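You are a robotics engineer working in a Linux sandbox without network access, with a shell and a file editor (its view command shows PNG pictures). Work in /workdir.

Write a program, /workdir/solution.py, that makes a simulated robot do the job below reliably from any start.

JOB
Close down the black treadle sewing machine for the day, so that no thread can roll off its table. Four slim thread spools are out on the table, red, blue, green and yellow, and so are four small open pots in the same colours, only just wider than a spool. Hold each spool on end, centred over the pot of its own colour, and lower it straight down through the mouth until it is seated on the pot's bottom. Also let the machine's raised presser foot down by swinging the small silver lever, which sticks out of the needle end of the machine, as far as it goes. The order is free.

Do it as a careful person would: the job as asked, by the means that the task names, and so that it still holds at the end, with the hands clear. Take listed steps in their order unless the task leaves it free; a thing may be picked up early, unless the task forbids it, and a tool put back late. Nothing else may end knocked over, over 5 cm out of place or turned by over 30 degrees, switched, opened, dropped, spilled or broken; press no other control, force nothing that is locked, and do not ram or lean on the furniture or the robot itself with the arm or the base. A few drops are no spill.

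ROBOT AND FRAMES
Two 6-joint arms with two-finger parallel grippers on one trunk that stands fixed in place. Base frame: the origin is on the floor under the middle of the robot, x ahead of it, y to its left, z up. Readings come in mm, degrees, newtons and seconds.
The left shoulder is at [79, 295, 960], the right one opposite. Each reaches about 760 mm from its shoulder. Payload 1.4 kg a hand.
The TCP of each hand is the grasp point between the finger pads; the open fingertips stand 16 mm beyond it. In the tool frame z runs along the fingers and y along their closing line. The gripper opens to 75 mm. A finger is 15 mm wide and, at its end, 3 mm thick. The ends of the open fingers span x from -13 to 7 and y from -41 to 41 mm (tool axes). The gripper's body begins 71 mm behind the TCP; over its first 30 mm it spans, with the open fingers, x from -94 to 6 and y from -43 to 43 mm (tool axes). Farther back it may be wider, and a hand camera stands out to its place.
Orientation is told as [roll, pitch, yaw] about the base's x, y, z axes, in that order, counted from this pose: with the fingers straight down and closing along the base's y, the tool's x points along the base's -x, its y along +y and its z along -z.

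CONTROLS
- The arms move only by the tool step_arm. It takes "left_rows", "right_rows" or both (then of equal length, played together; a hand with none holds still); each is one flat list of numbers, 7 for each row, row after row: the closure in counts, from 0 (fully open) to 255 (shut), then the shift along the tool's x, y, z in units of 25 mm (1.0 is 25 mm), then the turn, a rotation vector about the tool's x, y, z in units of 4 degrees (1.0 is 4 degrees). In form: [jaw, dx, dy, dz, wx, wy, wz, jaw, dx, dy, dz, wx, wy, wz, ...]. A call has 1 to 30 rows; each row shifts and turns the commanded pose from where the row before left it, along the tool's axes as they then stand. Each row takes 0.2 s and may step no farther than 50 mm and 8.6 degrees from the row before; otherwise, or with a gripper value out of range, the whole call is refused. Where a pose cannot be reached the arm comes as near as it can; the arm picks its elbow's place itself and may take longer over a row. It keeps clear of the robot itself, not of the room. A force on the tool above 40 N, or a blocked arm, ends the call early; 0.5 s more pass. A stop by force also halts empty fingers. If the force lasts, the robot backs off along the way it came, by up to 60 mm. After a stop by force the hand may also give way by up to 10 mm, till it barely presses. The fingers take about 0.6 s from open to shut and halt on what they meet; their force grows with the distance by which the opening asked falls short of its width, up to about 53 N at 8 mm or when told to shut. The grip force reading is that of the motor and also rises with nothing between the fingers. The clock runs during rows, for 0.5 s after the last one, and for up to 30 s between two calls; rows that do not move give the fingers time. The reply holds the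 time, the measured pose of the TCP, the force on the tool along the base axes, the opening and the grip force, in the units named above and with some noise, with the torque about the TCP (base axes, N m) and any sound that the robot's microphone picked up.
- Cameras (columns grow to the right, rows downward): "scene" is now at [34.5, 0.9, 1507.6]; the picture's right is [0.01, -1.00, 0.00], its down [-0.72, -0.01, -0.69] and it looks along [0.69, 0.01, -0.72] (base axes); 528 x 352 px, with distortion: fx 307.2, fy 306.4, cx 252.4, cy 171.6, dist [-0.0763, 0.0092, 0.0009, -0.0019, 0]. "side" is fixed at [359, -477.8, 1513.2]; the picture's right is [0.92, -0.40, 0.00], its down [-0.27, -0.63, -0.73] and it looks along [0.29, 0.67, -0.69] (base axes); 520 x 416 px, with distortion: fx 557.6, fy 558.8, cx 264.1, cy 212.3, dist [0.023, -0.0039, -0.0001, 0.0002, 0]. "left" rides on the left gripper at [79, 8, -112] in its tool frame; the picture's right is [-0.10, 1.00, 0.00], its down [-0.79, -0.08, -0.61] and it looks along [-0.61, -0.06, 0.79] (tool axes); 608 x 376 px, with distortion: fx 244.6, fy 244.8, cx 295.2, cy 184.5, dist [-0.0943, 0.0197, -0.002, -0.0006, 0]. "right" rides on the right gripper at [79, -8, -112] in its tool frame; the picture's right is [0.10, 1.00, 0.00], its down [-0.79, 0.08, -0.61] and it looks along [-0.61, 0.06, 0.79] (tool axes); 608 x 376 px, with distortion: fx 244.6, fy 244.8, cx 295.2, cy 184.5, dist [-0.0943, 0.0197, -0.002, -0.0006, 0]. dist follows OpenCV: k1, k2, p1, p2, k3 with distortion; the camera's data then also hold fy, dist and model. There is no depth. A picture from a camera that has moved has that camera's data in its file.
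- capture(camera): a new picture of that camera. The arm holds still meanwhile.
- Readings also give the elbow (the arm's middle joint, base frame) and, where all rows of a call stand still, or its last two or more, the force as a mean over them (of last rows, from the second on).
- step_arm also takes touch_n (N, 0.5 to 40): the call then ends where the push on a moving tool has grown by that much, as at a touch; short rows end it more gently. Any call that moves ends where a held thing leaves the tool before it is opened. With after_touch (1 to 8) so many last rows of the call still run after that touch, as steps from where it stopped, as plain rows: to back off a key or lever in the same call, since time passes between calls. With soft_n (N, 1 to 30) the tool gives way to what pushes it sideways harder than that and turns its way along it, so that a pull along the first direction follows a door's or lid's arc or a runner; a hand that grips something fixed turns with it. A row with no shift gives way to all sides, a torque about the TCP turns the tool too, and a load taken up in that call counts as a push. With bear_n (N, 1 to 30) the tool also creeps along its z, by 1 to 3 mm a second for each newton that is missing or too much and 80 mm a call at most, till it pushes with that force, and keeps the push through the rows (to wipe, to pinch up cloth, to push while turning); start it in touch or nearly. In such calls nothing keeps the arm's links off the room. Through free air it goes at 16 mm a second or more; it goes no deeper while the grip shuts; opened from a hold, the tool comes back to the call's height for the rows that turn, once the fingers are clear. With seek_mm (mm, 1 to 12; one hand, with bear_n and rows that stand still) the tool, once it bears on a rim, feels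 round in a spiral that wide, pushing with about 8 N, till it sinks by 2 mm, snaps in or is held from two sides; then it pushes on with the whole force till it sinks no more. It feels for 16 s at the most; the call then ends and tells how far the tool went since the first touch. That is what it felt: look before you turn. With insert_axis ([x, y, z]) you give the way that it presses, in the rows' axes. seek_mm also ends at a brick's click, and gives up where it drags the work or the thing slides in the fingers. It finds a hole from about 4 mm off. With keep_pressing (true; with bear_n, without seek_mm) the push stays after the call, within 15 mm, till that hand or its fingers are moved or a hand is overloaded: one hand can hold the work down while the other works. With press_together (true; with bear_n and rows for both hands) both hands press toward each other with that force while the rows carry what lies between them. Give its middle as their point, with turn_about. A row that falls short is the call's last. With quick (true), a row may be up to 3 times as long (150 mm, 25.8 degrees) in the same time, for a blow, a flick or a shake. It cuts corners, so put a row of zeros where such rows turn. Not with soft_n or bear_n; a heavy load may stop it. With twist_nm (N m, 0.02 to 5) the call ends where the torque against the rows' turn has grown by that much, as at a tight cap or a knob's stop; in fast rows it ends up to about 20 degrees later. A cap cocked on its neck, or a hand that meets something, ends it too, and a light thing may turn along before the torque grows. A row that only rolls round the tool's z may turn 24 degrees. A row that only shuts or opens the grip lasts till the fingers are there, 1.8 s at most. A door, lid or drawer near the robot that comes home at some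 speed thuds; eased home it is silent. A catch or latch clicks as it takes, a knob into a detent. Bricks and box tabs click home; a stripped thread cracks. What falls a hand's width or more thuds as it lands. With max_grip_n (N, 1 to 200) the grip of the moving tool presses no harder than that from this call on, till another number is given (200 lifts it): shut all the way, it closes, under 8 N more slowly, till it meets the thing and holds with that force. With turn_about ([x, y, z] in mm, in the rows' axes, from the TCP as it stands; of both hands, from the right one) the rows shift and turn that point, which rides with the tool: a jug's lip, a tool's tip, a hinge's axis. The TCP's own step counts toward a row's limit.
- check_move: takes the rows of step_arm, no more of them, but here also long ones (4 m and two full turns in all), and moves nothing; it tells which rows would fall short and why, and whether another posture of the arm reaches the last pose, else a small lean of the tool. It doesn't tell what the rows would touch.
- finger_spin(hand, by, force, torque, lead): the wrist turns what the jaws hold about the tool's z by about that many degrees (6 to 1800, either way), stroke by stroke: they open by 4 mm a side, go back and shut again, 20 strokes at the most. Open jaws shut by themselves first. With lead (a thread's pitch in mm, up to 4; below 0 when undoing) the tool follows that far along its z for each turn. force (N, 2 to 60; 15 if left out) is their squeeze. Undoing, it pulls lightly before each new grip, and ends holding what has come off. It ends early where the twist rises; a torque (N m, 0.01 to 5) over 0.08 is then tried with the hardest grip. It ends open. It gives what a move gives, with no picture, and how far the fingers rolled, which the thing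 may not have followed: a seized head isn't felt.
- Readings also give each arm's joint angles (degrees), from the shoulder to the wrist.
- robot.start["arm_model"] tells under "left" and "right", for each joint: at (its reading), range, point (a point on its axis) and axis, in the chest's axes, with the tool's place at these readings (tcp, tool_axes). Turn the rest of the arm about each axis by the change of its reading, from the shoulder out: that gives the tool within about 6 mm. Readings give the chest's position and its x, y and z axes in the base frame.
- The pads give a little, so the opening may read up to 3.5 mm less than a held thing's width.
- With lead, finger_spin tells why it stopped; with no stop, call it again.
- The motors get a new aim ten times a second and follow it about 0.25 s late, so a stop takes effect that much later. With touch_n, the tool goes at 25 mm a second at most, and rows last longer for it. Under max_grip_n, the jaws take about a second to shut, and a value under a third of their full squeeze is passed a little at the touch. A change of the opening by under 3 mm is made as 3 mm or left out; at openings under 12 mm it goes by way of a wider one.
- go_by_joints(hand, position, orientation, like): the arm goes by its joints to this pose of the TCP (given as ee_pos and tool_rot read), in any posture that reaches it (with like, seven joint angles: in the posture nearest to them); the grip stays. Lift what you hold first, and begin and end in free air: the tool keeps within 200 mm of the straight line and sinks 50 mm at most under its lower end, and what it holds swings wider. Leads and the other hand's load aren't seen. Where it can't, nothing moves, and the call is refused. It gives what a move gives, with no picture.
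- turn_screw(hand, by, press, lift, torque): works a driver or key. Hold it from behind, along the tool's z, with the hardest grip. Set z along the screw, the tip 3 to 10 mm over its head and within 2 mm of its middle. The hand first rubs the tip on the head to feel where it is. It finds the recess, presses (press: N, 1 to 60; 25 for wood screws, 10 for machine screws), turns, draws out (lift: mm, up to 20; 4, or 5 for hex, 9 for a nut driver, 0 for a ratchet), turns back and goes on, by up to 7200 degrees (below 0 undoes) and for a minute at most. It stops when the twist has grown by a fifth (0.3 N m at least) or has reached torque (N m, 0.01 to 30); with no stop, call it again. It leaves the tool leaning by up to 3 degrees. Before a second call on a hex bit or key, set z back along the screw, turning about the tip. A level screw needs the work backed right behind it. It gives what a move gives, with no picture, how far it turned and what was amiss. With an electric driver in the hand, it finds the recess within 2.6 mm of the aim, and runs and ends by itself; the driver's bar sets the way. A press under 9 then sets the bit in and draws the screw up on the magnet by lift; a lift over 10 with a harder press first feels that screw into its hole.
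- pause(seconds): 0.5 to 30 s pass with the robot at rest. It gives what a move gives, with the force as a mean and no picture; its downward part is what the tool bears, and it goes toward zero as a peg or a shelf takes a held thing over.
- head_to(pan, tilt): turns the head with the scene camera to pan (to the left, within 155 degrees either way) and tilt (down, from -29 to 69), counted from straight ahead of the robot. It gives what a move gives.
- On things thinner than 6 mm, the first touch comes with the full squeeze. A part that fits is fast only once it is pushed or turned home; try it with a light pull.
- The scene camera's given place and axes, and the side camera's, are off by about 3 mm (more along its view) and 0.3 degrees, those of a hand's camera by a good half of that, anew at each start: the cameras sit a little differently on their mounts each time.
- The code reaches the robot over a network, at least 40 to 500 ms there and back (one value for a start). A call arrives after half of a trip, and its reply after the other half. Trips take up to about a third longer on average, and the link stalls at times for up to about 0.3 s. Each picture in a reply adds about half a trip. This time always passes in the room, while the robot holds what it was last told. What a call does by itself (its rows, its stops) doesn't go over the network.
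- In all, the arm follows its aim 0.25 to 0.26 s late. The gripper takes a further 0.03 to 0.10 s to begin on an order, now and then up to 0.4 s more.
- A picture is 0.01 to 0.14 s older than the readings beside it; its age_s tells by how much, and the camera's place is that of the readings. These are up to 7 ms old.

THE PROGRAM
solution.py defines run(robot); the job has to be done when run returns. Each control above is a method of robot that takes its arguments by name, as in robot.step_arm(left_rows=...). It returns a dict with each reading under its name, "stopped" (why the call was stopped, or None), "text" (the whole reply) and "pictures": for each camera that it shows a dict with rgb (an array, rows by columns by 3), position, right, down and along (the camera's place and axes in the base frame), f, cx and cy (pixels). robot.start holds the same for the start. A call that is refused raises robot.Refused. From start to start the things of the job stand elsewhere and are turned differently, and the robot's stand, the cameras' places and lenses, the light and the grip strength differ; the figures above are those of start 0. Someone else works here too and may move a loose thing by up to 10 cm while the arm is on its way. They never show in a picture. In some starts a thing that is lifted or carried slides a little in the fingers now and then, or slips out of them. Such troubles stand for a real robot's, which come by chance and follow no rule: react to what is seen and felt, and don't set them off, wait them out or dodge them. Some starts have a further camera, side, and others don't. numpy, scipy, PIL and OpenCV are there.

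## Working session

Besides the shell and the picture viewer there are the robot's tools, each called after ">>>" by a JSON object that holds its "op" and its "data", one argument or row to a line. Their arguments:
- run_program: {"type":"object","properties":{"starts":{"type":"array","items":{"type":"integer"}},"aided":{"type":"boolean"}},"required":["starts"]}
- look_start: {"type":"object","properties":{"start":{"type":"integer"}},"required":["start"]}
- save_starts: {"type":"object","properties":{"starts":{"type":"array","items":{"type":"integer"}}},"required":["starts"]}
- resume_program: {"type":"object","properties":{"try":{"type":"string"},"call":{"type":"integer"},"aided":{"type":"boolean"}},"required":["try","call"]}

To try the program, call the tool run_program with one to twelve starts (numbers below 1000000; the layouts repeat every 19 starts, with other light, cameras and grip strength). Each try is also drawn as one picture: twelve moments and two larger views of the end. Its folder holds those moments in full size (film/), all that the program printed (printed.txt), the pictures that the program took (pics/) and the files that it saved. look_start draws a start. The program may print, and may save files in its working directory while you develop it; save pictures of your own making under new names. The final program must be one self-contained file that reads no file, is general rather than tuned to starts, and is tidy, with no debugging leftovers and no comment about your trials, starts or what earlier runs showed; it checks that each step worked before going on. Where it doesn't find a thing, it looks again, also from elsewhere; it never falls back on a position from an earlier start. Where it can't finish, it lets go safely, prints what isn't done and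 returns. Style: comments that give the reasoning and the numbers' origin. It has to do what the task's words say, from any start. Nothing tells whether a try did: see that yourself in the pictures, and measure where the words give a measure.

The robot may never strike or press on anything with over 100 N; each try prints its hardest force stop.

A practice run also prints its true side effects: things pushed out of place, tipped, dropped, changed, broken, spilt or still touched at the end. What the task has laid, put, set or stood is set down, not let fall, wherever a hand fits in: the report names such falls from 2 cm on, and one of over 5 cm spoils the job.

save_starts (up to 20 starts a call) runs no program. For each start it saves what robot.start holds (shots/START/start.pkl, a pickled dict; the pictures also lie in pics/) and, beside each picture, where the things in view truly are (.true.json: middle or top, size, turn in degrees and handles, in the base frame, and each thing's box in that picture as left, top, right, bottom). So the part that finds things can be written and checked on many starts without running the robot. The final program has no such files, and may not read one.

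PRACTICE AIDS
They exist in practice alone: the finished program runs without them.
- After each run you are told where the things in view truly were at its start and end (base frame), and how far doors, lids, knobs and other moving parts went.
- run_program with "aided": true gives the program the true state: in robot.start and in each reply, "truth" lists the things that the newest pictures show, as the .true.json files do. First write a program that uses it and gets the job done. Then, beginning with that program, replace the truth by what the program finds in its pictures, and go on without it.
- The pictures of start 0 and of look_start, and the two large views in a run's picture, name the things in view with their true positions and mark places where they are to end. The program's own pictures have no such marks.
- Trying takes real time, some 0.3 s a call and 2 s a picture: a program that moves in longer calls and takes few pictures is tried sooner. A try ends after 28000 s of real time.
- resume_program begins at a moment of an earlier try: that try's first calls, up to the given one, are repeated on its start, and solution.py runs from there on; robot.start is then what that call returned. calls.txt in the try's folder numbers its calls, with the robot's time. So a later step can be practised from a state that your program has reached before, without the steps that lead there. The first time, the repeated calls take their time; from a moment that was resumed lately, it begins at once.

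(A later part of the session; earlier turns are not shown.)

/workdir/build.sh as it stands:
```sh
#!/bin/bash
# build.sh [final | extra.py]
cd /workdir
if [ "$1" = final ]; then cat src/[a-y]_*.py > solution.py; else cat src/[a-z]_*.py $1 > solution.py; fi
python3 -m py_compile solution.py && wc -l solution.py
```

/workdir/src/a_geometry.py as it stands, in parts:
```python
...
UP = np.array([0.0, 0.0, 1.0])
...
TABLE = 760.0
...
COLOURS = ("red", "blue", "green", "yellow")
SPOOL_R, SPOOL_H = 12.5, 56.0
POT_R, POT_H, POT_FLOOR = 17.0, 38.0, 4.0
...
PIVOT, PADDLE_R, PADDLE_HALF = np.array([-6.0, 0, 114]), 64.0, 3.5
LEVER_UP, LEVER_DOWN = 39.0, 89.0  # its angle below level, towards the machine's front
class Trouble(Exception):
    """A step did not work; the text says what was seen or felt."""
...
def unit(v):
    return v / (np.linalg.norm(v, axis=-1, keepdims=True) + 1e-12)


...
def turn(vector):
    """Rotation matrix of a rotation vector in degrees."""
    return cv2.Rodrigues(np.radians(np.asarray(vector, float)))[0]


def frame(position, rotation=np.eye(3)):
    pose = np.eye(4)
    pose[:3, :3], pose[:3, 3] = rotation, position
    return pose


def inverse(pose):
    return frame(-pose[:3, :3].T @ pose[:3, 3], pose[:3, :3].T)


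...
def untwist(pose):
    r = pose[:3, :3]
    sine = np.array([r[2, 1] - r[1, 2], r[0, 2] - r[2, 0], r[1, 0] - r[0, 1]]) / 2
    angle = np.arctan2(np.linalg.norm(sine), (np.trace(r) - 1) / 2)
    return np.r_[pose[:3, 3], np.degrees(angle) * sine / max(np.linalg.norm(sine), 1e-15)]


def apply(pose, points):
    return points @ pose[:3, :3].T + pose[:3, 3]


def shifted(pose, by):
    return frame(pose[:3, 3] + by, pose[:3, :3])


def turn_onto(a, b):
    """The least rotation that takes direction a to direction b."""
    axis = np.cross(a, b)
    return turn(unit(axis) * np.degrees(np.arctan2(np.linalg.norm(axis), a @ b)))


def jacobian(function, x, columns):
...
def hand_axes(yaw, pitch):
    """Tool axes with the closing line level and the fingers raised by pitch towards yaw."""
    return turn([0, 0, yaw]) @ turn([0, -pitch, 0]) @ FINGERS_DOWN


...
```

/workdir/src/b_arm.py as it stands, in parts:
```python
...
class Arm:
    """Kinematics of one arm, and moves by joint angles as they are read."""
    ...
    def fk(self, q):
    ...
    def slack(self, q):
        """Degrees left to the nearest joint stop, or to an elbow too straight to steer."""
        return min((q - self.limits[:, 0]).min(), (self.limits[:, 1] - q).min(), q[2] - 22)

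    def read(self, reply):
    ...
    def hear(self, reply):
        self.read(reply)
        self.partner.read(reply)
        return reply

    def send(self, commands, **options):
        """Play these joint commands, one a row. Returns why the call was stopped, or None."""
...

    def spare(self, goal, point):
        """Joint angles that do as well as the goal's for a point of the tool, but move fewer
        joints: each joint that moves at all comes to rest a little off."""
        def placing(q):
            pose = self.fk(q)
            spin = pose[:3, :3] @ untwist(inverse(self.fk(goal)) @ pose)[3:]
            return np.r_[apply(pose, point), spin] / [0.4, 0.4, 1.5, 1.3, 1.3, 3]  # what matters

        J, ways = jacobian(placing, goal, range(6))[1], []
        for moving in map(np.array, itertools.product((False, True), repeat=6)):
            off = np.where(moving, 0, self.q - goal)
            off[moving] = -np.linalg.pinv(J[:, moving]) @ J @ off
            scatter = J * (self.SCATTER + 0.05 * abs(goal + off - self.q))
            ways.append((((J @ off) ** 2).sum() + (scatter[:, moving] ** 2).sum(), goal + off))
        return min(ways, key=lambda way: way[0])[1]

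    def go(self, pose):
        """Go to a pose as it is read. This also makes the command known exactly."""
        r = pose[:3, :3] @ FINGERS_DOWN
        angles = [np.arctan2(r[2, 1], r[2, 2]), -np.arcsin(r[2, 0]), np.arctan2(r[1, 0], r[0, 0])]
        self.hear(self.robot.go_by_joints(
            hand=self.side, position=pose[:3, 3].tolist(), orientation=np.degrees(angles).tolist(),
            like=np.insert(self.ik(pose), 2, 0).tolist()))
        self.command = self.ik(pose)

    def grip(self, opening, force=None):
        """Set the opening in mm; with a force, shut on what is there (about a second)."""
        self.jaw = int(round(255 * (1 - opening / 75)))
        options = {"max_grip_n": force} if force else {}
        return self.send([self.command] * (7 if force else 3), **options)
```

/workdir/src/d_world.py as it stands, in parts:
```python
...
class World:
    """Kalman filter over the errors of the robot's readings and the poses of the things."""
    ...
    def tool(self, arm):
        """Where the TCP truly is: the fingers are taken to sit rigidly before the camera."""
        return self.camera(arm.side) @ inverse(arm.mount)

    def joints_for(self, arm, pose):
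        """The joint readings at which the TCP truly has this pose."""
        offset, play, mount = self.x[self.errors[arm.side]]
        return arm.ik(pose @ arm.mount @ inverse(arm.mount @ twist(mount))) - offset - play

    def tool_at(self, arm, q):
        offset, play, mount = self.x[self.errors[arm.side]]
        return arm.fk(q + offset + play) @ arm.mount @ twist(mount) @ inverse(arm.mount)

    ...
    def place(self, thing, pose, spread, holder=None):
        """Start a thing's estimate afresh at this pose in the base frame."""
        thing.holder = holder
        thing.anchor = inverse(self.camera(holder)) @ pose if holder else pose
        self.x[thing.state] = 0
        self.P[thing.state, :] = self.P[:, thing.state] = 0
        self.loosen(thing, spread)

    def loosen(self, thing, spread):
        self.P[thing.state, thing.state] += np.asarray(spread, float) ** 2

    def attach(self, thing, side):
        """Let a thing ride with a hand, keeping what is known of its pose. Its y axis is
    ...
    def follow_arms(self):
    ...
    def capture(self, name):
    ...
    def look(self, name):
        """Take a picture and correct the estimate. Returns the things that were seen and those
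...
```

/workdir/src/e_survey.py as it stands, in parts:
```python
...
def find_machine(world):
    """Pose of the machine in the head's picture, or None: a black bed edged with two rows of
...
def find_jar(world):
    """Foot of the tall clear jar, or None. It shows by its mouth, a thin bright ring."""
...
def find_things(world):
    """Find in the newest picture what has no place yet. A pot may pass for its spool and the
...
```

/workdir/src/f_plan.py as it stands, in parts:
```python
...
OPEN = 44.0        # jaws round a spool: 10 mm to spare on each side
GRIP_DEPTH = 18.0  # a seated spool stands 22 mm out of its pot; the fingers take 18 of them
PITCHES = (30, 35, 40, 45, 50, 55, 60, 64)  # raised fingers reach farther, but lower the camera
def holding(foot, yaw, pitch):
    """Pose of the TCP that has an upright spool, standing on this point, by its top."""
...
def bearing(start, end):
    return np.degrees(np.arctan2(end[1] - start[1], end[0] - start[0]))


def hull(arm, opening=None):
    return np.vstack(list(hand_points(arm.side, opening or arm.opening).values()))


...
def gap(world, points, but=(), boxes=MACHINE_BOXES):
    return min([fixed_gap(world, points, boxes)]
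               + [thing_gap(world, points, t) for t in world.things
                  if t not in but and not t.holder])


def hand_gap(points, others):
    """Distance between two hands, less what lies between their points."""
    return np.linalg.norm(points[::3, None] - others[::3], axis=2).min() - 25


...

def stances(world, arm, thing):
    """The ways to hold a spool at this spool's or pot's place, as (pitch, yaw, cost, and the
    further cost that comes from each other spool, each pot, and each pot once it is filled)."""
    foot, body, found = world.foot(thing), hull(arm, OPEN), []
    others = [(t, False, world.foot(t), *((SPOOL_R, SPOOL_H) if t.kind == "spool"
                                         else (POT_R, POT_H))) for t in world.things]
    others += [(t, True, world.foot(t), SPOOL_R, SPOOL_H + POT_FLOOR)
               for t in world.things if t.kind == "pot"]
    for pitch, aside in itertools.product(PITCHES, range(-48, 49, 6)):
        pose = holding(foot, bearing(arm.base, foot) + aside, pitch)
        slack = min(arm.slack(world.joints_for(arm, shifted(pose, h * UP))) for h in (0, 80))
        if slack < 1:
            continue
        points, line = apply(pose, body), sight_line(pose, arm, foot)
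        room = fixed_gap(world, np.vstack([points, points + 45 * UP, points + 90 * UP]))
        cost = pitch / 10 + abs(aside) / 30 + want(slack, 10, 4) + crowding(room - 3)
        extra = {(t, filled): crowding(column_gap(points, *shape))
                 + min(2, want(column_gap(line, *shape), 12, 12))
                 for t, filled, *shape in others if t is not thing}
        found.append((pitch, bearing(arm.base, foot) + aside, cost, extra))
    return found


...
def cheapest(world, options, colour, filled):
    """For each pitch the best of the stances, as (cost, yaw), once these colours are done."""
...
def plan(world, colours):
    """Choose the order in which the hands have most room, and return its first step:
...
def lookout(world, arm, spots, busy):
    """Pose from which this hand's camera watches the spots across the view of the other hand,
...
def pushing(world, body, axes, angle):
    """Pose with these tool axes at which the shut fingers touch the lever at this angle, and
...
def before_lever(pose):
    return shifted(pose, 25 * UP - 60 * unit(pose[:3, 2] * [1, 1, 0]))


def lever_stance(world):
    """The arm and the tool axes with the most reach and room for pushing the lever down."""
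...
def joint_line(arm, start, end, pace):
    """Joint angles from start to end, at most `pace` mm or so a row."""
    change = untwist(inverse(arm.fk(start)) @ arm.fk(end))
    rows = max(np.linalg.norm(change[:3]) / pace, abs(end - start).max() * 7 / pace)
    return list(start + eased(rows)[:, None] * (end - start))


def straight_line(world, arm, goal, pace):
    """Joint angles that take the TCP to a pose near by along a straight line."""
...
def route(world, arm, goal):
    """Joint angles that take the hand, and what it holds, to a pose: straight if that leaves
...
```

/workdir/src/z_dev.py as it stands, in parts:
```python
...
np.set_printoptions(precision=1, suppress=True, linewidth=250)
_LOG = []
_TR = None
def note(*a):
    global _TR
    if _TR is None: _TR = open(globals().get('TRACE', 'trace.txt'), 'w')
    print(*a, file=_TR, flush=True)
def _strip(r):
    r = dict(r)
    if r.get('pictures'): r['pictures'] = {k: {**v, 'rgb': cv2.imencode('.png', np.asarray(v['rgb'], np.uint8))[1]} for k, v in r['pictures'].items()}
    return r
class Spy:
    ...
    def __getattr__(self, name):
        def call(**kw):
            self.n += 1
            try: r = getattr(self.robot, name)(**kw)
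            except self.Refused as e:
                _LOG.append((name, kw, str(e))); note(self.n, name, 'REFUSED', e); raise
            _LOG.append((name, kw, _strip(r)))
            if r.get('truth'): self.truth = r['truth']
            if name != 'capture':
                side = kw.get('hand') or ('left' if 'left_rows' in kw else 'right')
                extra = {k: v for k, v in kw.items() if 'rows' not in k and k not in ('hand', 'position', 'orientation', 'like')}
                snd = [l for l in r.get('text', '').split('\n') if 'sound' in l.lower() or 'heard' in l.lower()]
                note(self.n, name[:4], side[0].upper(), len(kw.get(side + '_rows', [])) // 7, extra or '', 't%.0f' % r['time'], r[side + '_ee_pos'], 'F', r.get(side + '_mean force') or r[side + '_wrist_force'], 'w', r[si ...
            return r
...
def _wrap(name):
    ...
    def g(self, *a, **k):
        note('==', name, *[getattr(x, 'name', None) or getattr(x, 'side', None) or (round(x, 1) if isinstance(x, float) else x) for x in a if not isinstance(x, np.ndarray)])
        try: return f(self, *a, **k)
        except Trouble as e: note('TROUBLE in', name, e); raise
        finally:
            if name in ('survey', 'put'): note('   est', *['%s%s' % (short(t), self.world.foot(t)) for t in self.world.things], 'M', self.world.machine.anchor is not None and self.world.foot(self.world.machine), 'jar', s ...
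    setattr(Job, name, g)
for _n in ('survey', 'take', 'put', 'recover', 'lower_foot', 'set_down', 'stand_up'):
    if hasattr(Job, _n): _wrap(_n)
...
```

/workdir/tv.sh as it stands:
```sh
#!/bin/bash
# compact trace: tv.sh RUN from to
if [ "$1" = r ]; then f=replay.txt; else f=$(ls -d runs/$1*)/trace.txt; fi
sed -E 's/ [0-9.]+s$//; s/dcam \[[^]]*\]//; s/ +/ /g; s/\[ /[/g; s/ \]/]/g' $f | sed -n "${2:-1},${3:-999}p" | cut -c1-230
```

```bash
cd /workdir; python3 - <<'EOF'
import re
p='src/b_arm.py'; s=open(p).read()
old=s[s.index('    def spare(self, goal, point):'):s.index('    def go(self, pose):')]
new='''    def spare(self, goal, point):
        """Joint angles that do as well as the goal's for a point of the tool, but move fewer
        joints: each joint that moves at all comes to rest a little off. A miss along the way
        that the shoulder would take the point counts only as one of height."""
        def placing(q):
            pose = self.fk(q)
            spin = pose[:3, :3] @ untwist(inverse(self.fk(goal)) @ pose)[3:]
            return np.r_[apply(pose, point), spin]

        J, ways = jacobian(placing, goal, range(6))[1], []
        J[:2] -= np.outer(J[:2, 1] / J[2, 1], J[2])
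        J /= np.array([0.4, 0.4, 2, 1.3, 1.3, 3])[:, None]  # misses that matter alike
        for moving in map(np.array, itertools.product((False, True), repeat=6)):
            off = np.where(moving, 0, self.q - goal)
            off[moving] = -np.linalg.pinv(J[:, moving]) @ J @ off
            scatter = J * (self.SCATTER + 0.05 * abs(goal + off - self.q))
            ways.append((((J @ off) ** 2).sum() + (scatter[:, moving] ** 2).sum(), goal + off))
        return min(ways, key=lambda way: way[0])[1]

'''
s=s.replace(old,new); open(p,'w').write(s)

p='src/f_plan.py'; s=open(p).read()
s=s.replace('''def stances(world, arm, thing):
    """The ways to hold a spool at this spool's or pot's place, as (pitch, yaw, cost, and the
    further cost that comes from each other spool, each pot, and each pot once it is filled)."""
    foot, body, found = world.foot(thing), hull(arm, OPEN), []
    others = [(t, False, world.foot(t), *((SPOOL_R, SPOOL_H) if t.kind == "spool"
                                         else (POT_R, POT_H))) for t in world.things]
''','''def stances(world, arm, thing, pitches=PITCHES):
    """The ways to hold a spool at this spool's or pot's place, as (pitch, yaw, cost, and the
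    further cost that comes from each other spool, each pot, and each pot once it is filled)."""
    foot, body, found = world.foot(thing), hull(arm, OPEN), []
    others = [(t, False, world.foot(t), *((SPOOL_R, SPOOL_H) if t.kind == "spool"
                                         else (POT_R, POT_H)))
              for t in world.things if not t.holder]
''')
s=s.replace("for pitch, aside in itertools.product(PITCHES, range(-48, 49, 6)):","for pitch, aside in itertools.product(pitches, range(-48, 49, 6)):")
open(p,'w').write(s)

p='src/z_dev.py'; s=open(p).read()
s=s.replace("            self.n += 1\n","            self.n += 1; w0 = _time.time()\n")
s=s.replace("            _LOG.append((name, kw, _strip(r)))\n","            _LOG.append((name, kw, _strip(r))); _WALL.setdefault(name, []).append(_time.time() - w0)\n")
s=s.replace("_LOG = []\n","_LOG = []; _WALL = {}; _T0 = _time.time()\n")
s=s.replace("    finally:\n        if not globals().get('REPLAY')","    finally:\n        note('WALL', round(_time.time() - _T0), 'cpu', round(_time.process_time()), {k: (len(v), round(sum(v))) for k, v in _WALL.items()})\n        if not globals().get('REPLAY')")
s=s.replace("('survey', 'take', 'put', 'recover', 'lower_foot', 'set_down', 'stand_up')","('survey', 'take', 'put', 'enter', 'recover', 'lower_foot', 'set_down', 'stand_up')")
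s=s.replace("for x in a if not isinstance(x, np.ndarray)]","for x in a if not isinstance(x, np.ndarray) and not callable(x)]")
open(p,'w').write(s)
EOF
cat > src/g_job.py <<'EOF'


# ---------------------------------------------------------------------------- the job
GRIP_N = 22  # holds a spool from swinging and does it no harm
PARKED = {"left": frame([250, 480, 1050], hand_axes(20, 30)),  # out of the head's view
          "right": frame([300, -330, 1000], hand_axes(0, 45))}
HEAD_VIEWS = ((0, 50), (-18, 46), (18, 54), (0, 62))
SHOULDER = np.eye(6)[1]


class Job:
    def __init__(self, robot):
        self.robot = robot
        left, right = Arm(robot, "left"), Arm(robot, "right")
        left.partner, right.partner = right, left
        self.arms = {"left": left, "right": right}
        self.world = World(robot, self.arms)
        self.eyes = []  # the cameras that watch the present step

    # ---- moving
    def load(self, arm):
        return next((s for s in self.world.spools.values() if s.holder == arm.side), None)

    def follow(self, arm, path, **options):
        stopped = arm.follow(path, **options)
        self.world.follow_arms()
        spool = self.load(arm)
        if spool and arm.opening < 15:
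            spool.anchor = spool.holder = None
            raise Trouble(f"the {spool.name} has slipped out of the fingers")
        if stopped:
            raise Trouble(f"the {arm.side} arm was stopped: {stopped}")

    def travel(self, arm, goal):
        arm.go(arm.fk(arm.command))
        self.follow(arm, route(self.world, arm, goal))

    def slide(self, arm, goal, pace=8, **options):
        path = straight_line(self.world, arm, goal, pace)
        if arm.slack(path[-1]) < -4:
            raise Trouble(f"the {arm.side} arm is at the end of its reach")
        self.follow(arm, path, **options)

    def rise(self, arm, height):
        self.slide(arm, shifted(self.world.tool(arm), height * UP))

    def settle(self, arm, goal, tolerance, watch):
        """Move the TCP to a goal, which every look revises."""
        for _ in range(6):
            self.slide(arm, goal())
            watch()
            miss = (goal() - self.world.tool(arm))[:3, 3]
            if np.hypot(*miss[:2]) < tolerance and abs(miss[2]) < tolerance:
                return
        raise Trouble(f"the {arm.side} hand stays {np.linalg.norm(miss):.1f} mm off its aim")

    def park(self, arm):
        if np.linalg.norm((self.world.tool(arm) - PARKED[arm.side])[:3, 3]) > 40:
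            self.travel(arm, PARKED[arm.side])

    # ---- looking
    def watch(self, things, names=None):
        """Look with the cameras; each of the things has to be seen by one of them."""
        seen = set().union(*(self.world.look(name)[0] for name in names or self.eyes))
        if not seen >= set(things):
            seen |= self.world.look("scene")[0]
        for thing in things:
            if thing not in seen:
                raise Trouble(f"the {thing.name} is not seen where it was")

    def survey(self):
        """Find the machine and the loose things with the head, turning it if need be."""
        world = self.world
        for pan, tilt in HEAD_VIEWS:
            self.arms["left"].hear(self.robot.head_to(pan=pan, tilt=tilt))
            if world.machine.anchor is None:
                world.capture("scene")
                pose = find_machine(world)
                if pose is None:
                    continue
                world.place(world.machine, pose, [9, 9, 0, 0, 0, 2.5])
            for thing in world.look("scene")[1] - {world.machine}:
                if not thing.seated:
                    thing.anchor = None
            if world.jar is None:
                world.jar = find_jar(world)
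            find_things(world)
            world.look("scene")
            if len(world.things) == 8 and world.jar is not None:
                return

    def post(self, arm, spots, busy):
        """Set the other hand where its camera watches this arm's work from the side."""
        world, other = self.world, arm.partner
        pose = lookout(world, other, spots, busy)
        self.eyes = [arm.side, "scene" if pose is None else other.side]
        if pose is None:
            return self.park(other)
        if hand_gap(apply(pose, hull(other)), apply(world.tool(arm), hull(arm))) < 60:
            self.park(arm)
        self.travel(other, pose)
        world.look(other.side)

    # ---- the spools
    def take(self, arm, spool, yaw, pitch):
        world, planned = self.world, self.world.foot(spool)

        def over(height, back=0):
            pose = holding(world.foot(spool), yaw, pitch)
            return shifted(pose, height * UP - back * unit(pose[:3, 2] * [1, 1, 0]))

        def watch(names=None):
            self.watch([spool], names)
            if np.linalg.norm(world.foot(spool) - planned) > 20:
                raise Trouble(f"the {spool.name} has been moved")
            if gap(world, apply(over(0), hull(arm, OPEN)), [spool]) < 1:
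                raise Trouble(f"there is no room round the {spool.name}")

        arm.grip(OPEN)
        self.travel(arm, over(100, 70))
        watch([arm.side])
        self.travel(arm, over(55, 10))
        watch()
        self.settle(arm, lambda: over(GRIP_DEPTH + 10), 4.5, lambda: watch([arm.side]))
        self.settle(arm, lambda: over(0), 2.5, watch)
        arm.grip(0, GRIP_N)
        # The pads give up to 3.5 mm, and the spool is 23 to 25 mm across.
        if not 17 < arm.opening < 28:
            raise Trouble(f"the fingers shut to {arm.opening:.0f} mm on the {spool.name}")
        world.attach(spool, arm.side)
        world.loosen(spool, [0.7, 2.5, 0.7, 2.5, 1.5, 0])  # the closing pads centre it
        self.rise(arm, POT_H + 24)
        self.watch([spool])

    def upright(self, arm, spool, foot):
        """Pose of the TCP at which the held spool stands upright on this point."""
        held = self.world.pose(spool)
        return frame(foot, turn_onto(held[:3, 2], UP)) @ shifted(self.world.tool(arm), -held[:3, 3])

    def enter(self, arm, spool, pot, watch):
        """Bring the held spool's lower end through the pot's mouth. Every joint that moves adds
        to the scatter, so the last millimetres are left to the shoulder alone: the spool is
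        lined up where that joint's arc leads through the middle of the mouth."""
        world = self.world

        def swing():  # the foot's way for one degree of the shoulder
            move = world.tool_at(arm, arm.q + SHOULDER) @ inverse(world.tool(arm))
            return apply(move, world.foot(spool)) - world.foot(spool)

        def on_arc(height):
            return world.foot(pot) + POT_H * UP + (height + 1) * swing() / swing()[2]

        def height():
            return world.foot(spool)[2] - world.foot(pot)[2] - POT_H

        def lined_up(tolerance):
            return (np.linalg.norm((world.foot(spool) - on_arc(height()))[:2]) < tolerance
                    and 1.5 < height() < 11 and world.pose(spool)[2, 2] > np.cos(np.radians(2.5)))

        def dip(to):
            goal = arm.q + SHOULDER * (to - height()) / swing()[2]
            self.follow(arm, joint_line(arm, arm.q, goal, 4), free=to > 0)

        for _ in range(12):
            for _ in range(4):
                if lined_up(0.8):
                    break
                goal = arm.spare(world.joints_for(arm, self.upright(arm, spool, on_arc(7))),
                                 apply(inverse(world.tool(arm)), world.foot(spool)))
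                self.follow(arm, joint_line(arm, arm.q, goal, 5))
            watch()
            if lined_up(1.2):
                dip(-7)  # on the rim this presses with about 2 N
                world.loosen(pot, 0.4 * World.STANDING)
                watch()
                if height() < -3.5:
                    return
                dip(7)
                world.loosen(pot, 1.5 * World.STANDING)
                watch()
        raise Trouble(f"the {spool.name} does not go into its pot")

    def put(self, arm, spool, pot, pitch):
        world, planned = self.world, self.world.foot(pot)

        def over(height):
            return self.upright(arm, spool, world.foot(pot) + height * UP)

        def watch(names=None):
            self.watch([spool, pot], names)
            if np.linalg.norm(world.foot(pot) - planned) > 20:
                raise Trouble(f"the {pot.name} has been moved")

        filled = {c for c in COLOURS if world.spools[c].seated}
        cost, yaw = cheapest(world, stances(world, arm, pot, [pitch]), spool.colour,
                             filled).get(pitch, (np.inf, None))
        if cost > 100:
            raise Trouble(f"the {arm.side} hand has no reach or room at the {pot.name}")
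        above = over(POT_H + 24)
        spin = frame(world.foot(pot), turn([0, 0, yaw - bearing([0, 0], above[:3, 2])]))
        self.travel(arm, spin @ shifted(above, -world.foot(pot)))
        watch()
        self.slide(arm, over(POT_H + 9), pace=5)
        self.enter(arm, spool, pot, watch)
        # Aiming 4 mm below the floor seats the spool for sure, with under 2 N.
        for height in (POT_FLOOR + 13, POT_FLOOR - 4, POT_FLOOR - 7):
            self.slide(arm, over(height), pace=4, free=False)
            world.loosen(pot, 0.5 * World.STANDING)
            watch()
            if (world.foot(spool) - world.foot(pot))[2] < POT_FLOOR + 1.5:
                break
        else:
            raise Trouble(f"the {spool.name} does not go down to the pot's bottom")
        arm.grip(OPEN)
        world.place(spool, shifted(world.pose(pot), POT_FLOOR * UP), [1.5, 1.5, 3, 2, 2, 0])
        spool.seated = True
        self.rise(arm, GRIP_DEPTH + 25)
        watch()

    def store_next(self, colours):
        world = self.world
        colour, arm, pitch, take_yaw, put_yaw = plan(world, colours)
        spool, pot = world.spools[colour], world.pots[colour]
        spots = [world.foot(spool), world.foot(pot)]
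        self.post(arm, spots, [holding(spots[0], take_yaw, pitch), holding(spots[1], put_yaw, pitch)])
        self.take(arm, spool, take_yaw, pitch)
        for attempt in range(3):
            try:
                return self.put(arm, spool, pot, pitch)
            except Trouble:
                if not spool.holder or attempt == 2:
                    raise
                self.rise(arm, TABLE + POT_H + 24 - world.foot(spool)[2])

    def recover(self):
        world = self.world
        for arm in self.arms.values():
            if self.load(arm):
                raise Trouble("holding")
            arm.grip(max(OPEN, arm.opening))
            if world.tool(arm)[2, 3] < 870:
                self.rise(arm, 880 - world.tool(arm)[2, 3])
        for arm in self.arms.values():
            self.park(arm)
        self.survey()

    # ---- the lever
    def lower_foot(self):
        world = self.world
        arm, axes = lever_stance(world)
        body = hull(arm, 1)

        def at(angle):
            return pushing(world, body, axes, angle)[0]

        def reached():
            angles = np.arange(LEVER_UP - 30, LEVER_DOWN + 20, 0.5)
            return min(angles, key=lambda a: np.linalg.norm((at(a) - world.tool(arm))[:3, 3]))

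        first = LEVER_UP - 14
        self.post(arm, [apply(world.pose(world.machine), PIVOT - 50 * UP + [0, -40, 0])],
                  [at(first), at(LEVER_DOWN)])
        arm.grip(0, 10)
        self.travel(arm, before_lever(at(first)))
        self.watch([])
        self.settle(arm, lambda: at(first), 2.5, lambda: self.watch([]))
        for aim in (39, 49, 59, 69, 79, 89, 95, 95, 95):
            lag = arm.command - arm.q
            path = [world.joints_for(arm, at(a)) + lag for a in np.linspace(reached(), aim, 6)[1:]]
            stopped = arm.send(path + [path[-1]] * 2)
            world.follow_arms()
            note('   aim', aim, 'reached', reached(), 'off', (world.tool(arm) - at(reached()))[:3, 3], 'lag', (arm.fk(arm.command) - arm.fk(arm.q))[:3, 3], arm.command - arm.q)
            if aim in (49, 69, 89):
                self.watch([])
                note('   ', [t for t in self.robot.truth if 'machine' in str(t)])
            if stopped:
                break
        self.watch([])
        self.slide(arm, shifted(world.tool(arm), -50 * world.tool(arm)[:3, 2]), free=False)
        self.watch([])
        self.travel(arm, before_lever(at(first)))
        self.watch([])

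    def run(self):
        for side, arm in self.arms.items():
            arm.go(PARKED[side])
        self.survey()
        for _ in range(7):
            colours = [c for c in COLOURS if not self.world.spools[c].seated
                       and self.world.spools[c].anchor is not None
                       and self.world.pots[c].anchor is not None]
            if not colours:
                break
            try:
                self.store_next(colours)
            except Trouble as trouble:
                print(trouble)
                self.recover()
        self.lower_foot()
        for arm in self.arms.values():
            self.park(arm)


def run(robot):
    Job(robot).run()
EOF
cat > x.py <<'EOF'
def EXPERIMENT(job):
    for side, arm in job.arms.items():
        arm.go(PARKED[side])
    job.survey()
    job.lower_foot()
EOF
./build.sh x.py
```

```text
1548 solution.py
```

>>> {"op": "run_program", "data": {
  "starts": [0,10],
  "aided": true
}}

```text
start 0: the program ran to its end; ended at 65 s after 39 calls; force stops 1, the hardest at 42 N; side effects: none; picture: runs/011_start0/film.png
truly, at the start (base frame, mm): thread spool middle [457.0, 155.0, 788.0], turned -41.0 degrees; bead pot middle [434.0, 107.0, 779.0], turned -101.0 degrees; thread spool middle [509.0, 122.0, 788.0], turned -67.0 degrees; bead pot middle [484.0, 57.0, 779.0], turned 20.0 degrees; thread spool middle [601.0, 78.0, 788.0], turned 122.0 degrees; bead pot middle [569.0, 5.0, 779.0], turned -110.0 degrees; thread spool middle [655.0, -121.0, 788.0], turned -65.0 degrees; bead pot middle [731.0, -64.0, 779.0], turned -143.0 degrees; treadle machine foot lever middle [687.0, 194.0, 847.0], turned to 50.0 degrees (shut 0.0, open 50.0); red sash middle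 [254.0, 347.0, 727.0], its own corners [[176.0, 344.0, 605.0], [292.0, 226.0, 761.0], [386.0, 294.0, 762.0], [258.0, 421.0, 627.0]], 54% lying open; tied bundle middle [436.0, 461.0, 798.0], turned -45.0 degrees; treadle machine needle bar middle [718.0, 173.0, 881.0], slid to 0.0 (shut 0.0, open 28.0); rag ball middle [709.0, 328.0, 799.0], turned -45.0 degrees
truly, at the end (base frame, mm): thread spool middle [457.0, 155.0, 788.0], turned -41.0 degrees; bead pot middle [434.0, 107.0, 779.0], turned -101.0 degrees; thread spool middle [509.0, 122.0, 788.0], turned -67.0 degrees; bead pot middle [484.0, 57.0, 779.0], turned 20.0 degrees; thread spool middle [601.0, 78.0, 788.0], turned 122.0 degrees; bead pot middle [569.0, 5.0, 779.0], turned -110.0 degrees; thread spool middle [655.0, -121.0, 788.0], turned -65.0 degrees; bead pot middle [731.0, -64.0, 779.0], turned -143.0 degrees; treadle machine foot lever middle [687.0, 194.0, 847.0], turned to 50.0 degrees (shut 0.0, open 50.0); treadle machine needle bar middle [718.0, 173.0, 881.0], slid to 0.0 (shut 0.0, open 28.0); treadle machine presser foot middle [728.0, 184.0, 787.0], slid to 11.5 (shut 0.0, open 12.0); rag ball middle [709.0, 328.0, 799.0], turned -45.0 degrees; bobbin middle [767.0, 39.0, 771.0], turned -45.0 degrees; wooden box lid middle [898.0, 205.0, 865.0], turned -45.0 degrees; wooden box middle [898.0, 205.0, 810.0], turned -45.0 degrees; pattern box middle [618.0, 519.0, 812.0], turned -45.0 degrees
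truly, parts that move: treadle machine foot lever turns from 0 (shut) to 50 (open) degrees: 50 at the start, 50 to 50 on the way, 50 at the end; treadle machine needle bar slides from 0 (shut) to 28 (open) mm: 0 at the start, 0 to 0 on the way, 0 at the end; treadle machine presser foot slides from 0 (shut) to 12 (open) mm: 11.5 at the start, 11.5 to 11.5 on the way, 11.5 at the end; treadle machine stitch dial turns from 0 (shut) to 140 (open) degrees: 0 at the start, 0 to 0 on the way, 0 at the end

start 10: the program ran to its end; ended at 6 s after 6 calls; force stops 0; side effects: none; picture: runs/011_start10/film.png
truly, at the start (base frame, mm): thread spool middle [499.0, 105.0, 788.0], turned 46.0 degrees; bead pot middle [507.0, 50.0, 779.0], turned 121.0 degrees; thread spool middle [581.0, 2.0, 788.0], turned 135.0 degrees; bead pot middle [505.0, -15.0, 779.0], turned -58.0 degrees; thread spool middle [574.0, -121.0, 788.0], turned -44.0 degrees; bead pot middle [489.0, -83.0, 779.0], turned -10.0 degrees; thread spool middle [564.0, -199.0, 788.0], turned 49.0 degrees; bead pot middle [476.0, -211.0, 779.0], turned 18.0 degrees; treadle machine foot lever middle [723.0, -48.0, 847.0], turned to 50.0 degrees (shut 0.0, open 50.0); thread cop middle [509.0, -368.0, 921.0], turned -90.0 degrees; thread cop middle [510.0, -363.0, 876.0], turned -90.0 degrees; thread cop middle [554.0, -346.0, 921.0], turned -90.0 degrees; thread cop middle [511.0, -359.0, 831.0], turned -90.0 degrees; tall plastic jar middle [538.0, -370.0, 887.0], turned -90.0 degrees; thread cop middle [558.0, -348.0, 876.0], turned -90.0 degrees; thread cop middle [551.0, -396.0, 921.0], turned -90.0 degrees
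truly, at the end (base frame, mm): thread spool middle [499.0, 105.0, 788.0], turned 46.0 degrees; bead pot middle [507.0, 50.0, 779.0], turned 121.0 degrees; thread spool middle [581.0, 2.0, 788.0], turned 135.0 degrees; bead pot middle [505.0, -15.0, 779.0], turned -58.0 degrees; thread spool middle [574.0, -121.0, 788.0], turned -44.0 degrees; bead pot middle [489.0, -83.0, 779.0], turned -10.0 degrees; thread spool middle [564.0, -199.0, 788.0], turned 49.0 degrees; bead pot middle [476.0, -211.0, 779.0], turned 18.0 degrees; treadle machine foot lever middle [723.0, -48.0, 847.0], turned to 50.0 degrees (shut 0.0, open 50.0); thread cop middle [509.0, -368.0, 921.0], turned -90.0 degrees; thread cop middle [510.0, -363.0, 876.0], turned -90.0 degrees; thread cop middle [554.0, -346.0, 921.0], turned -90.0 degrees; thread cop middle [511.0, -359.0, 831.0], turned -90.0 degrees; thread cop middle [551.0, -396.0, 921.0], turned -90.0 degrees; tall plastic jar middle [538.0, -370.0, 887.0], turned -90.0 degrees; thread cop middle [546.0, -397.0, 876.0], turned -90.0 degrees
truly, parts that move: treadle machine foot lever turns from 0 (shut) to 50 (open) degrees: 50 at the start, 50 to 50 on the way, 50 at the end
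EXC Trouble('no hand has the reach and the room for the lever')
```

```bash
cd /workdir; ls runs
```

```text
002_start0
003_start0
004_start0
004_start4
005_start0
006_start0
007_start0
008_start0
009_start0
010_start0
011_start0
011_start10
```

```bash
cd /workdir; ./tv.sh 011_start0 | cut -c1-260; ./tv.sh 011_start10
```

```text
1 go_b L 0 t2 [250.6, 481.2, 1050.2] F [3.3, -1.2, 0.2] w 75.0 0.0 
2 go_b R 0 t3 [301.3, -330.8, 1001.1] F [2.8, 1.2, 2.5] w 75.0 0.1 
== survey
3 head R 0 {'pan': 0, 'tilt': 50} t4 [300.1, -330.6, 1001.1] F [0.9, 0.6, 1.9] w 75.0 0.1 
5 LOOK scene M80/80
6 LOOK scene rs21/22 bs22/23 gs22/22 ys21/22 rp32/34 bp33/33 gp31/31 yp28/29 M80/80
 est rs[462. 159.1 760.] bs[514.2 126.4 760.] gs[606.1 83.4 760.] ys[661.1 -113.6 760.] rp[439.4 111.3 760.] bp[489.7 60.8 760.] gp[575.6 10.3 760.] yp[737.8 -58.6 760.] M [722.2 223.4 760.] jar [784. -156. 760.]
== lower_foot
7 go_b R 0 t8 [300.0, -330.6, 1000.9] F [1.2, 0.9, 2.4] w 75.0 0.0 
8 step R 30 t15 [430.9, 3.1, 969.0] F [-0.1, -0.6, -1.4] w 75.0 0.1 
9 LOOK right rs49/50 bs62/67 gs54/59 ys34/34 rp57/61 bp68/70 gp85/85 yp75/90 M74/74 
10 step L 7 {'max_grip_n': 10} t22 [250.6, 480.2, 1050.0] F [1.42, 0.28, 1.0] w 0.0 0.1 
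11 go_b L 0 t23 [250.6, 480.3, 1050.0] F [0.2, -0.4, 1.4] w 0.0 0.1 
12 step L 30 t30 [580.6, 335.6, 922.5] F [0.2, 0.4, 1.8] w 0.0 0.0 
13 step L 15 t34 [612.0, 212.3, 889.2] F [0.8, -0.1, -2.4] w 0.0 0.1 
14 LOOK left rs66/69 bs15/32 gs27/27 yp37/38 M70/80 
15 LOOK right rs49/50 bs63/68 gs56/60 ys33/33 rp55/59 bp68/69 gp83/83 yp75/90 M74/74 
16 step L 19 t39 [662.6, 178.2, 860.5] F [1.5, -0.2, -1.8] w 0.0 0.1 
17 LOOK left bs17/37 gs27/28 M55/67 
18 LOOK right rs48/49 bs63/68 gs57/60 ys31/31 rp55/58 bp68/68 gp82/83 yp74/90 M74/74 
19 step L 7 t42 [664.7, 179.8, 850.8] F [-7.27, 0.83, 3.04] w 0.0 0.1 
 aim 39 reached 34.0 off [0.3 0.1 -0.] lag [1.8 1.2 -3.4] [-0.2 0.8 -0.3 -0.6 -0.3 -0.2]
20 step L 7 t44 [671.5, 175.8, 846.4] F [-7.71, -0.48, 3.59] w 0.0 0.0 
 aim 49 reached 38.5 off [5.8 -5.6 -0.2] lag [0.5 11.4 -12.6] [-0.9 1.3 -0.3 0.2 0.5 -0.2]
21 LOOK left bs8/15 gs15/21 yp?4/5 M51/65 
22 LOOK right rs48/48 bs63/69 gs56/60 ys30/31 rp56/58 bp68/68 gp82/82 yp74/91 M74/74 
 [{'name': 'treadle machine foot lever', 'centre': [687.0, 194.0, 847.0], 'handles': [[674.0, 185.0, 836.0]], 'moves': 'turns', 'axis': [0.71, -0.71, 0.0], 'pivot': [716.0, 218.0, 874.0], 'now': 50.0, 'shut_open': [0.0, 50.0]}, {'
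23 step L 7 t47 [677.5, 174.5, 843.2] F [-8.95, -2.42, 6.59] w 0.0 0.1 
 aim 59 reached 41.5 off [10.9 -9.1 0.5] lag [-2.2 30.2 -27.7] [-1.8 2.2 -0.1 1.5 3.2 0.]
24 step L 7 t49 [682.3, 174.0, 840.8] F [-17.82, -4.26, 10.68] w 0.0 0.0 
 aim 69 reached 45.5 off [14.2 -11.2 1.6] lag [-5.1 55.5 -46.4] [-3.3 3.5 -0.5 3.3 5.8 0.4]
25 LOOK left gs?4/10 M49/65 
26 LOOK right rs49/49 bs62/68 gs54/59 ys31/32 rp55/57 bp67/67 gp81/81 yp72/91 M74/74 
 [{'name': 'treadle machine foot lever', 'centre': [687.0, 194.0, 847.0], 'handles': [[674.0, 185.0, 836.0]], 'moves': 'turns', 'axis': [0.71, -0.71, 0.0], 'pivot': [716.0, 218.0, 874.0], 'now': 50.0, 'shut_open': [0.0, 50.0]}, {'
27 step L 7 t52 [688.8, 174.4, 838.2] F [-27.63, -6.64, 16.5] w 0.0 0.0 
 aim 79 reached 48.0 off [20. -13.6 3.6] lag [-11.2 90.2 -69.4] [-5.3 5.3 -0.5 4.4 10. 0.8]
28 step L 7 t54 [689.3, 166.8, 844.2] F [-5.2, 0.1, 2.8] w 0.0 0.1 stopped in row 5 (left hand): the force on the tool passed its limit at 42 N (the readings are from after the stop); the commanded pose is now the measured one
 aim 89 reached 40.5 off [23.9 -17.5 2.8] lag [0. 0. 0.] [0. 0. 0. 0. 0. 0.]
29 LOOK left gs?1/10 M45/66 
30 LOOK right rs49/49 bs64/68 gs55/60 ys31/31 rp56/58 bp63/64 gp81/81 yp75/91 M73/73 
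 [{'name': 'treadle machine foot lever', 'centre': [687.0, 194.0, 847.0], 'handles': [[674.0, 185.0, 836.0]], 'moves': 'turns', 'axis': [0.71, -0.71, 0.0], 'pivot': [716.0, 218.0, 874.0], 'now': 50.0, 'shut_open': [0.0, 50.0]}, {'
31 LOOK left gs?2/10 M43/66 
32 LOOK right rs49/49 bs64/68 gs54/60 ys31/31 rp55/57 bp62/64 gp81/81 yp75/91 M74/74 
33 step L 16 t60 [650.1, 196.9, 860.0] F [0.2, 1.1, 1.4] w 0.0 0.0 
34 LOOK left gs8/11 yp24/27 M55/71 
35 LOOK right rs49/50 bs64/68 gs52/59 ys32/32 rp55/56 bp65/65 gp81/81 yp76/91 M74/74 
36 go_b L 0 t62 [650.5, 190.8, 864.6] F [-0.1, -0.3, -1.2] w 0.0 0.1 
37 step L 11 t64 [609.3, 205.8, 887.6] F [-0.2, 0.4, 0.4] w 0.0 0.2 
38 LOOK left rs74/77 bs?15/41 gs33/33 yp33/33 M71/80 
39 LOOK right rs48/50 bs63/69 gs52/59 ys32/32 rp54/57 bp63/65 gp81/81 yp76/91 M74/74 
WALL 198 cpu 6 {'go_by_joints': (5, 19), 'head_to': (1, 3), 'capture': (20, 38), 'step_arm': (13, 132)}
1 go_b L 0 t1 [250.1, 479.9, 1050.5] F [2.1, 3.4, 4.0] w 74.9 0.0 
2 go_b R 0 t2 [300.8, -331.0, 1001.5] F [2.5, 0.7, 2.8] w 74.9 0.1 
== survey
3 head R 0 {'pan': 0, 'tilt': 50} t4 [300.7, -330.9, 1001.4] F [2.5, 0.4, 2.2] w 74.9 0.0 
5 LOOK scene M80/80
6 LOOK scene rs21/22 bs19/21 gs19/19 ys19/19 rp30/30 bp30/30 gp30/30 yp28/30 M80/80
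 est rs[504.9 103.4 760.] bs[587.5 0.1 760.] gs[580.2 -123.8 760.] ys[570.6 -201.1 760.] rp[512.3 47.7 760.] bp[510.4 -17.4 760.] gp[494.2 -85.8 760.] yp[480.6 -214. 760.] M [767.2 -56.6 760.] jar [542. -374. 760.]
== lower_foot
TROUBLE in lower_foot no hand has the reach and the room for the lever
Traceback (most recent call last):
 File "solution.py", line 1530, in run
 try: (globals().get('EXPERIMENT') or Job.run)(Job(Spy(robot)))
 ~~~~~~~~~~~~~~~~~~~~~~~~~~~~~~~~~~~~~~~~^^^^^^^^^^^^^^^^^
 File "solution.py", line 1548, in EXPERIMENT
 job.lower_foot()
 ~~~~~~~~~~~~~~^^
 File "solution.py", line 1522, in g
 try: return f(self, *a, **k)
 ~^^^^^^^^^^^^^^^
 File "solution.py", line 1398, in lower_foot
 arm, axes = lever_stance(world)
 ~~~~~~~~~~~~^^^^^^^
 File "solution.py", line 1091, in lever_stance
 raise Trouble("no hand has the reach and the room for the lever")
<run_path>.Trouble: no hand has the reach and the room for the lever

WALL 20 cpu 2 {'go_by_joints': (2, 7), 'head_to': (1, 3), 'capture': (3, 8)}
```

View /workdir/runs/011_start0/film.png

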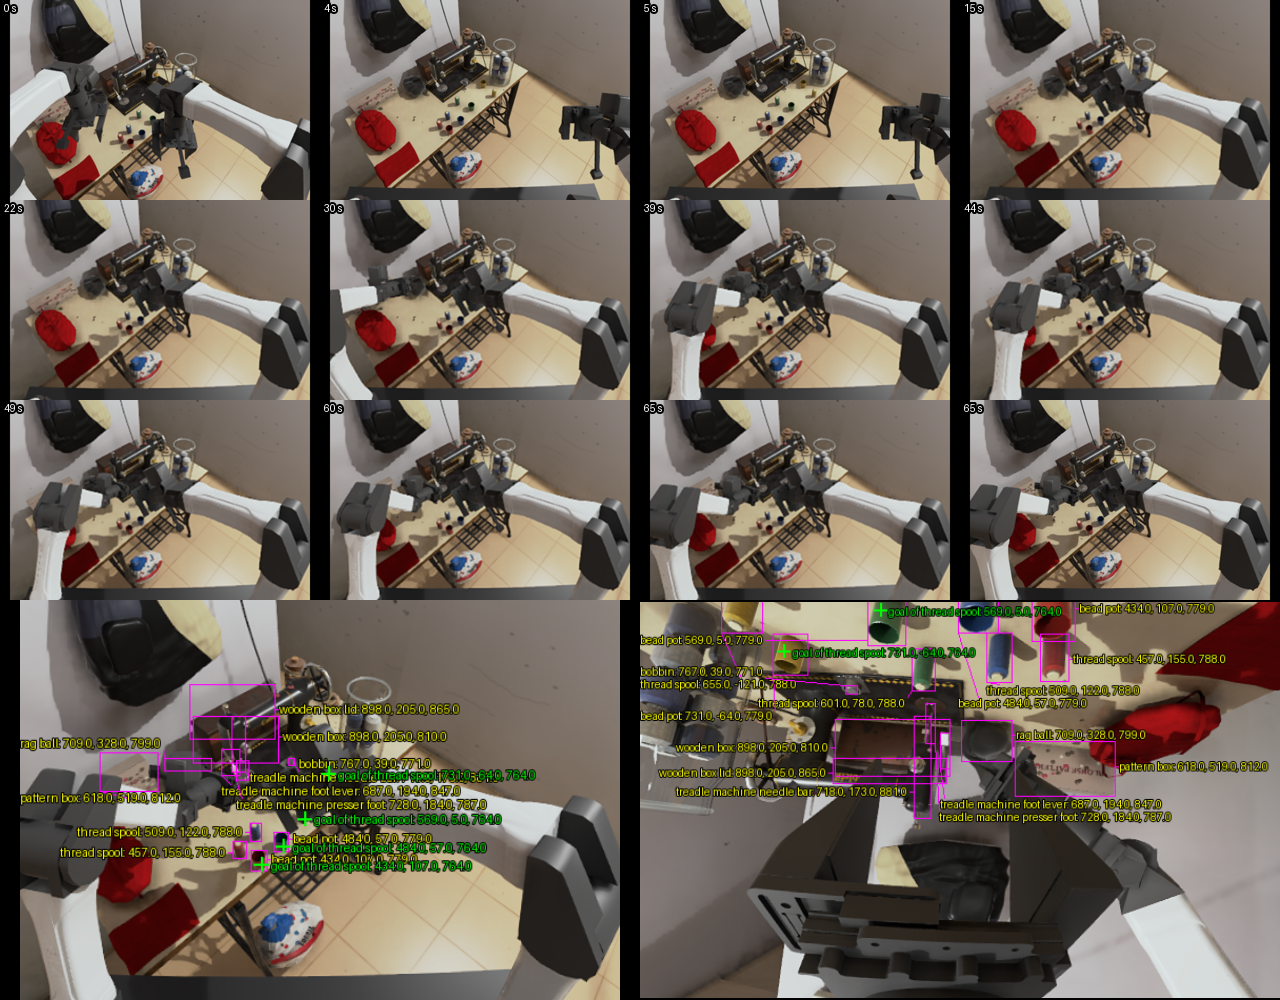

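```bash
cd /workdir; ls runs/011_start0/pics | grep png | tr '\n' ' '; cat mont.py; python3 replay.py 011_start0 17,18,21,22,25,26,34,35 x.py; python3 - <<'EOF'
from PIL import Image
ims=[Image.open(f'v/o_{n}.png') for n in (17,18,25,26)]
W=Image.new('RGB',(1400,1000))
for k,im in enumerate(ims):
    box=(250,100,950,600) if k%2==0 else (500,150,1200,650)
    W.paste(im.crop(box),(700*(k%2),500*(k//2)))
W.save('v/m.png')
EOF
```

```text
000_left.png 000_right.png 000_scene.png 000_side.png 004_scene.png 005_scene.png 006_scene.png 010_right.png 017_left.png 018_right.png 021_left.png 022_right.png 026_left.png 027_right.png 031_left.png 032_right.png 035_left.png 036_right.png 038_left.png 039_right.png 041_left.png 043_right.png 046_left.png 047_right.png import sys
from PIL import Image
def mont(files,out,cols=2,scale=1,crop=None):
    ims=[Image.open(f).convert('RGB') if isinstance(f,str) else Image.fromarray(f) for f in files]
    if crop: ims=[i.crop(crop) for i in ims]
    ims=[i.resize((int(i.size[0]*scale),int(i.size[1]*scale)),Image.BICUBIC) for i in ims]
    w,h=max(i.size[0] for i in ims),max(i.size[1] for i in ims)
    M=Image.new('RGB',(w*cols,h*((len(ims)+cols-1)//cols)))
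    for n,im in enumerate(ims): M.paste(im,((n%cols)*w,(n//cols)*h))
    M.save(out)
if __name__=='__main__': mont(sys.argv[4:],sys.argv[1],int(sys.argv[2]),float(sys.argv[3]))
```

View /workdir/v/m.png

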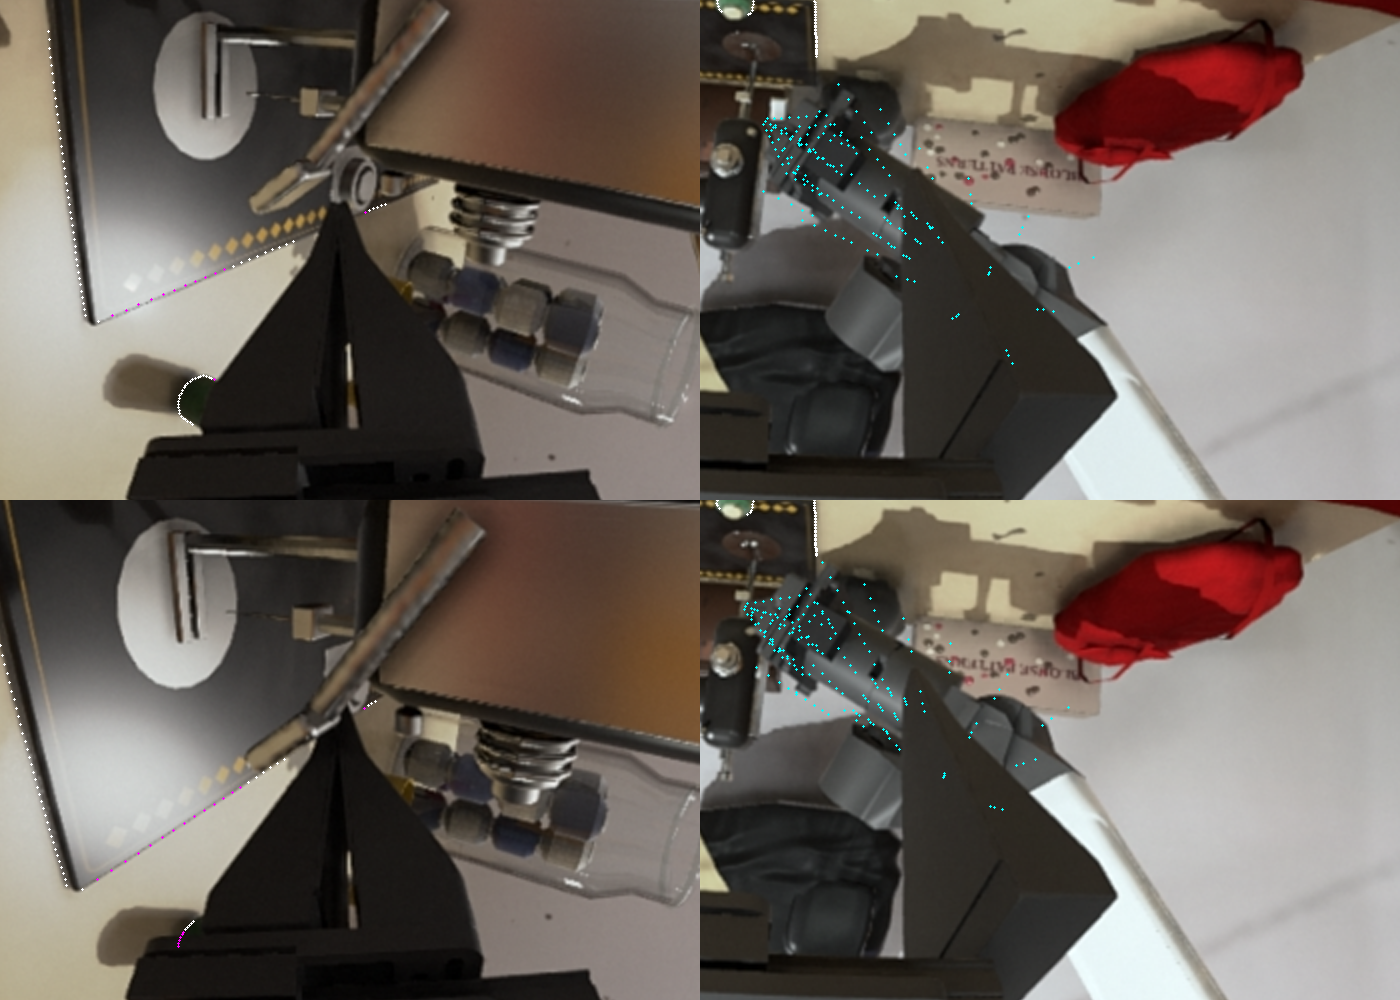

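```bash
cd /workdir; python3 - <<'EOF'
from PIL import Image
P='runs/011_start0/pics/'
W=Image.new('RGB',(1500,1100))
W.paste(Image.open(P+'021_left.png').crop((220,30,430,200)).resize((750,607),Image.LANCZOS).rotate(90,expand=False),(0,0))
W.paste(Image.open(P+'017_left.png').crop((220,30,430,200)).resize((750,607),Image.LANCZOS).rotate(90,expand=False),(750,0))
W.paste(Image.open(P+'010_right.png').crop((230,60,380,200)).resize((525,490),Image.LANCZOS).rotate(180),(0,610))
import glob
fs=sorted(glob.glob('runs/010_start0/pics/*right.png')); print(fs[:12])
im=Image.open(fs[5]); W.paste(im.crop((200,20,520,200)).resize((870,490),Image.LANCZOS).rotate(180),(560,610))
W.save('v/m.png')
EOF
```

```text
['runs/010_start0/pics/000_right.png', 'runs/010_start0/pics/010_right.png', 'runs/010_start0/pics/021_right.png', 'runs/010_start0/pics/024_right.png', 'runs/010_start0/pics/028_right.png', 'runs/010_start0/pics/031_right.png', 'runs/010_start0/pics/035_right.png', 'runs/010_start0/pics/041_right.png', 'runs/010_start0/pics/044_right.png', 'runs/010_start0/pics/048_right.png', 'runs/010_start0/pics/051_right.png', 'runs/010_start0/pics/055_right.png']
```

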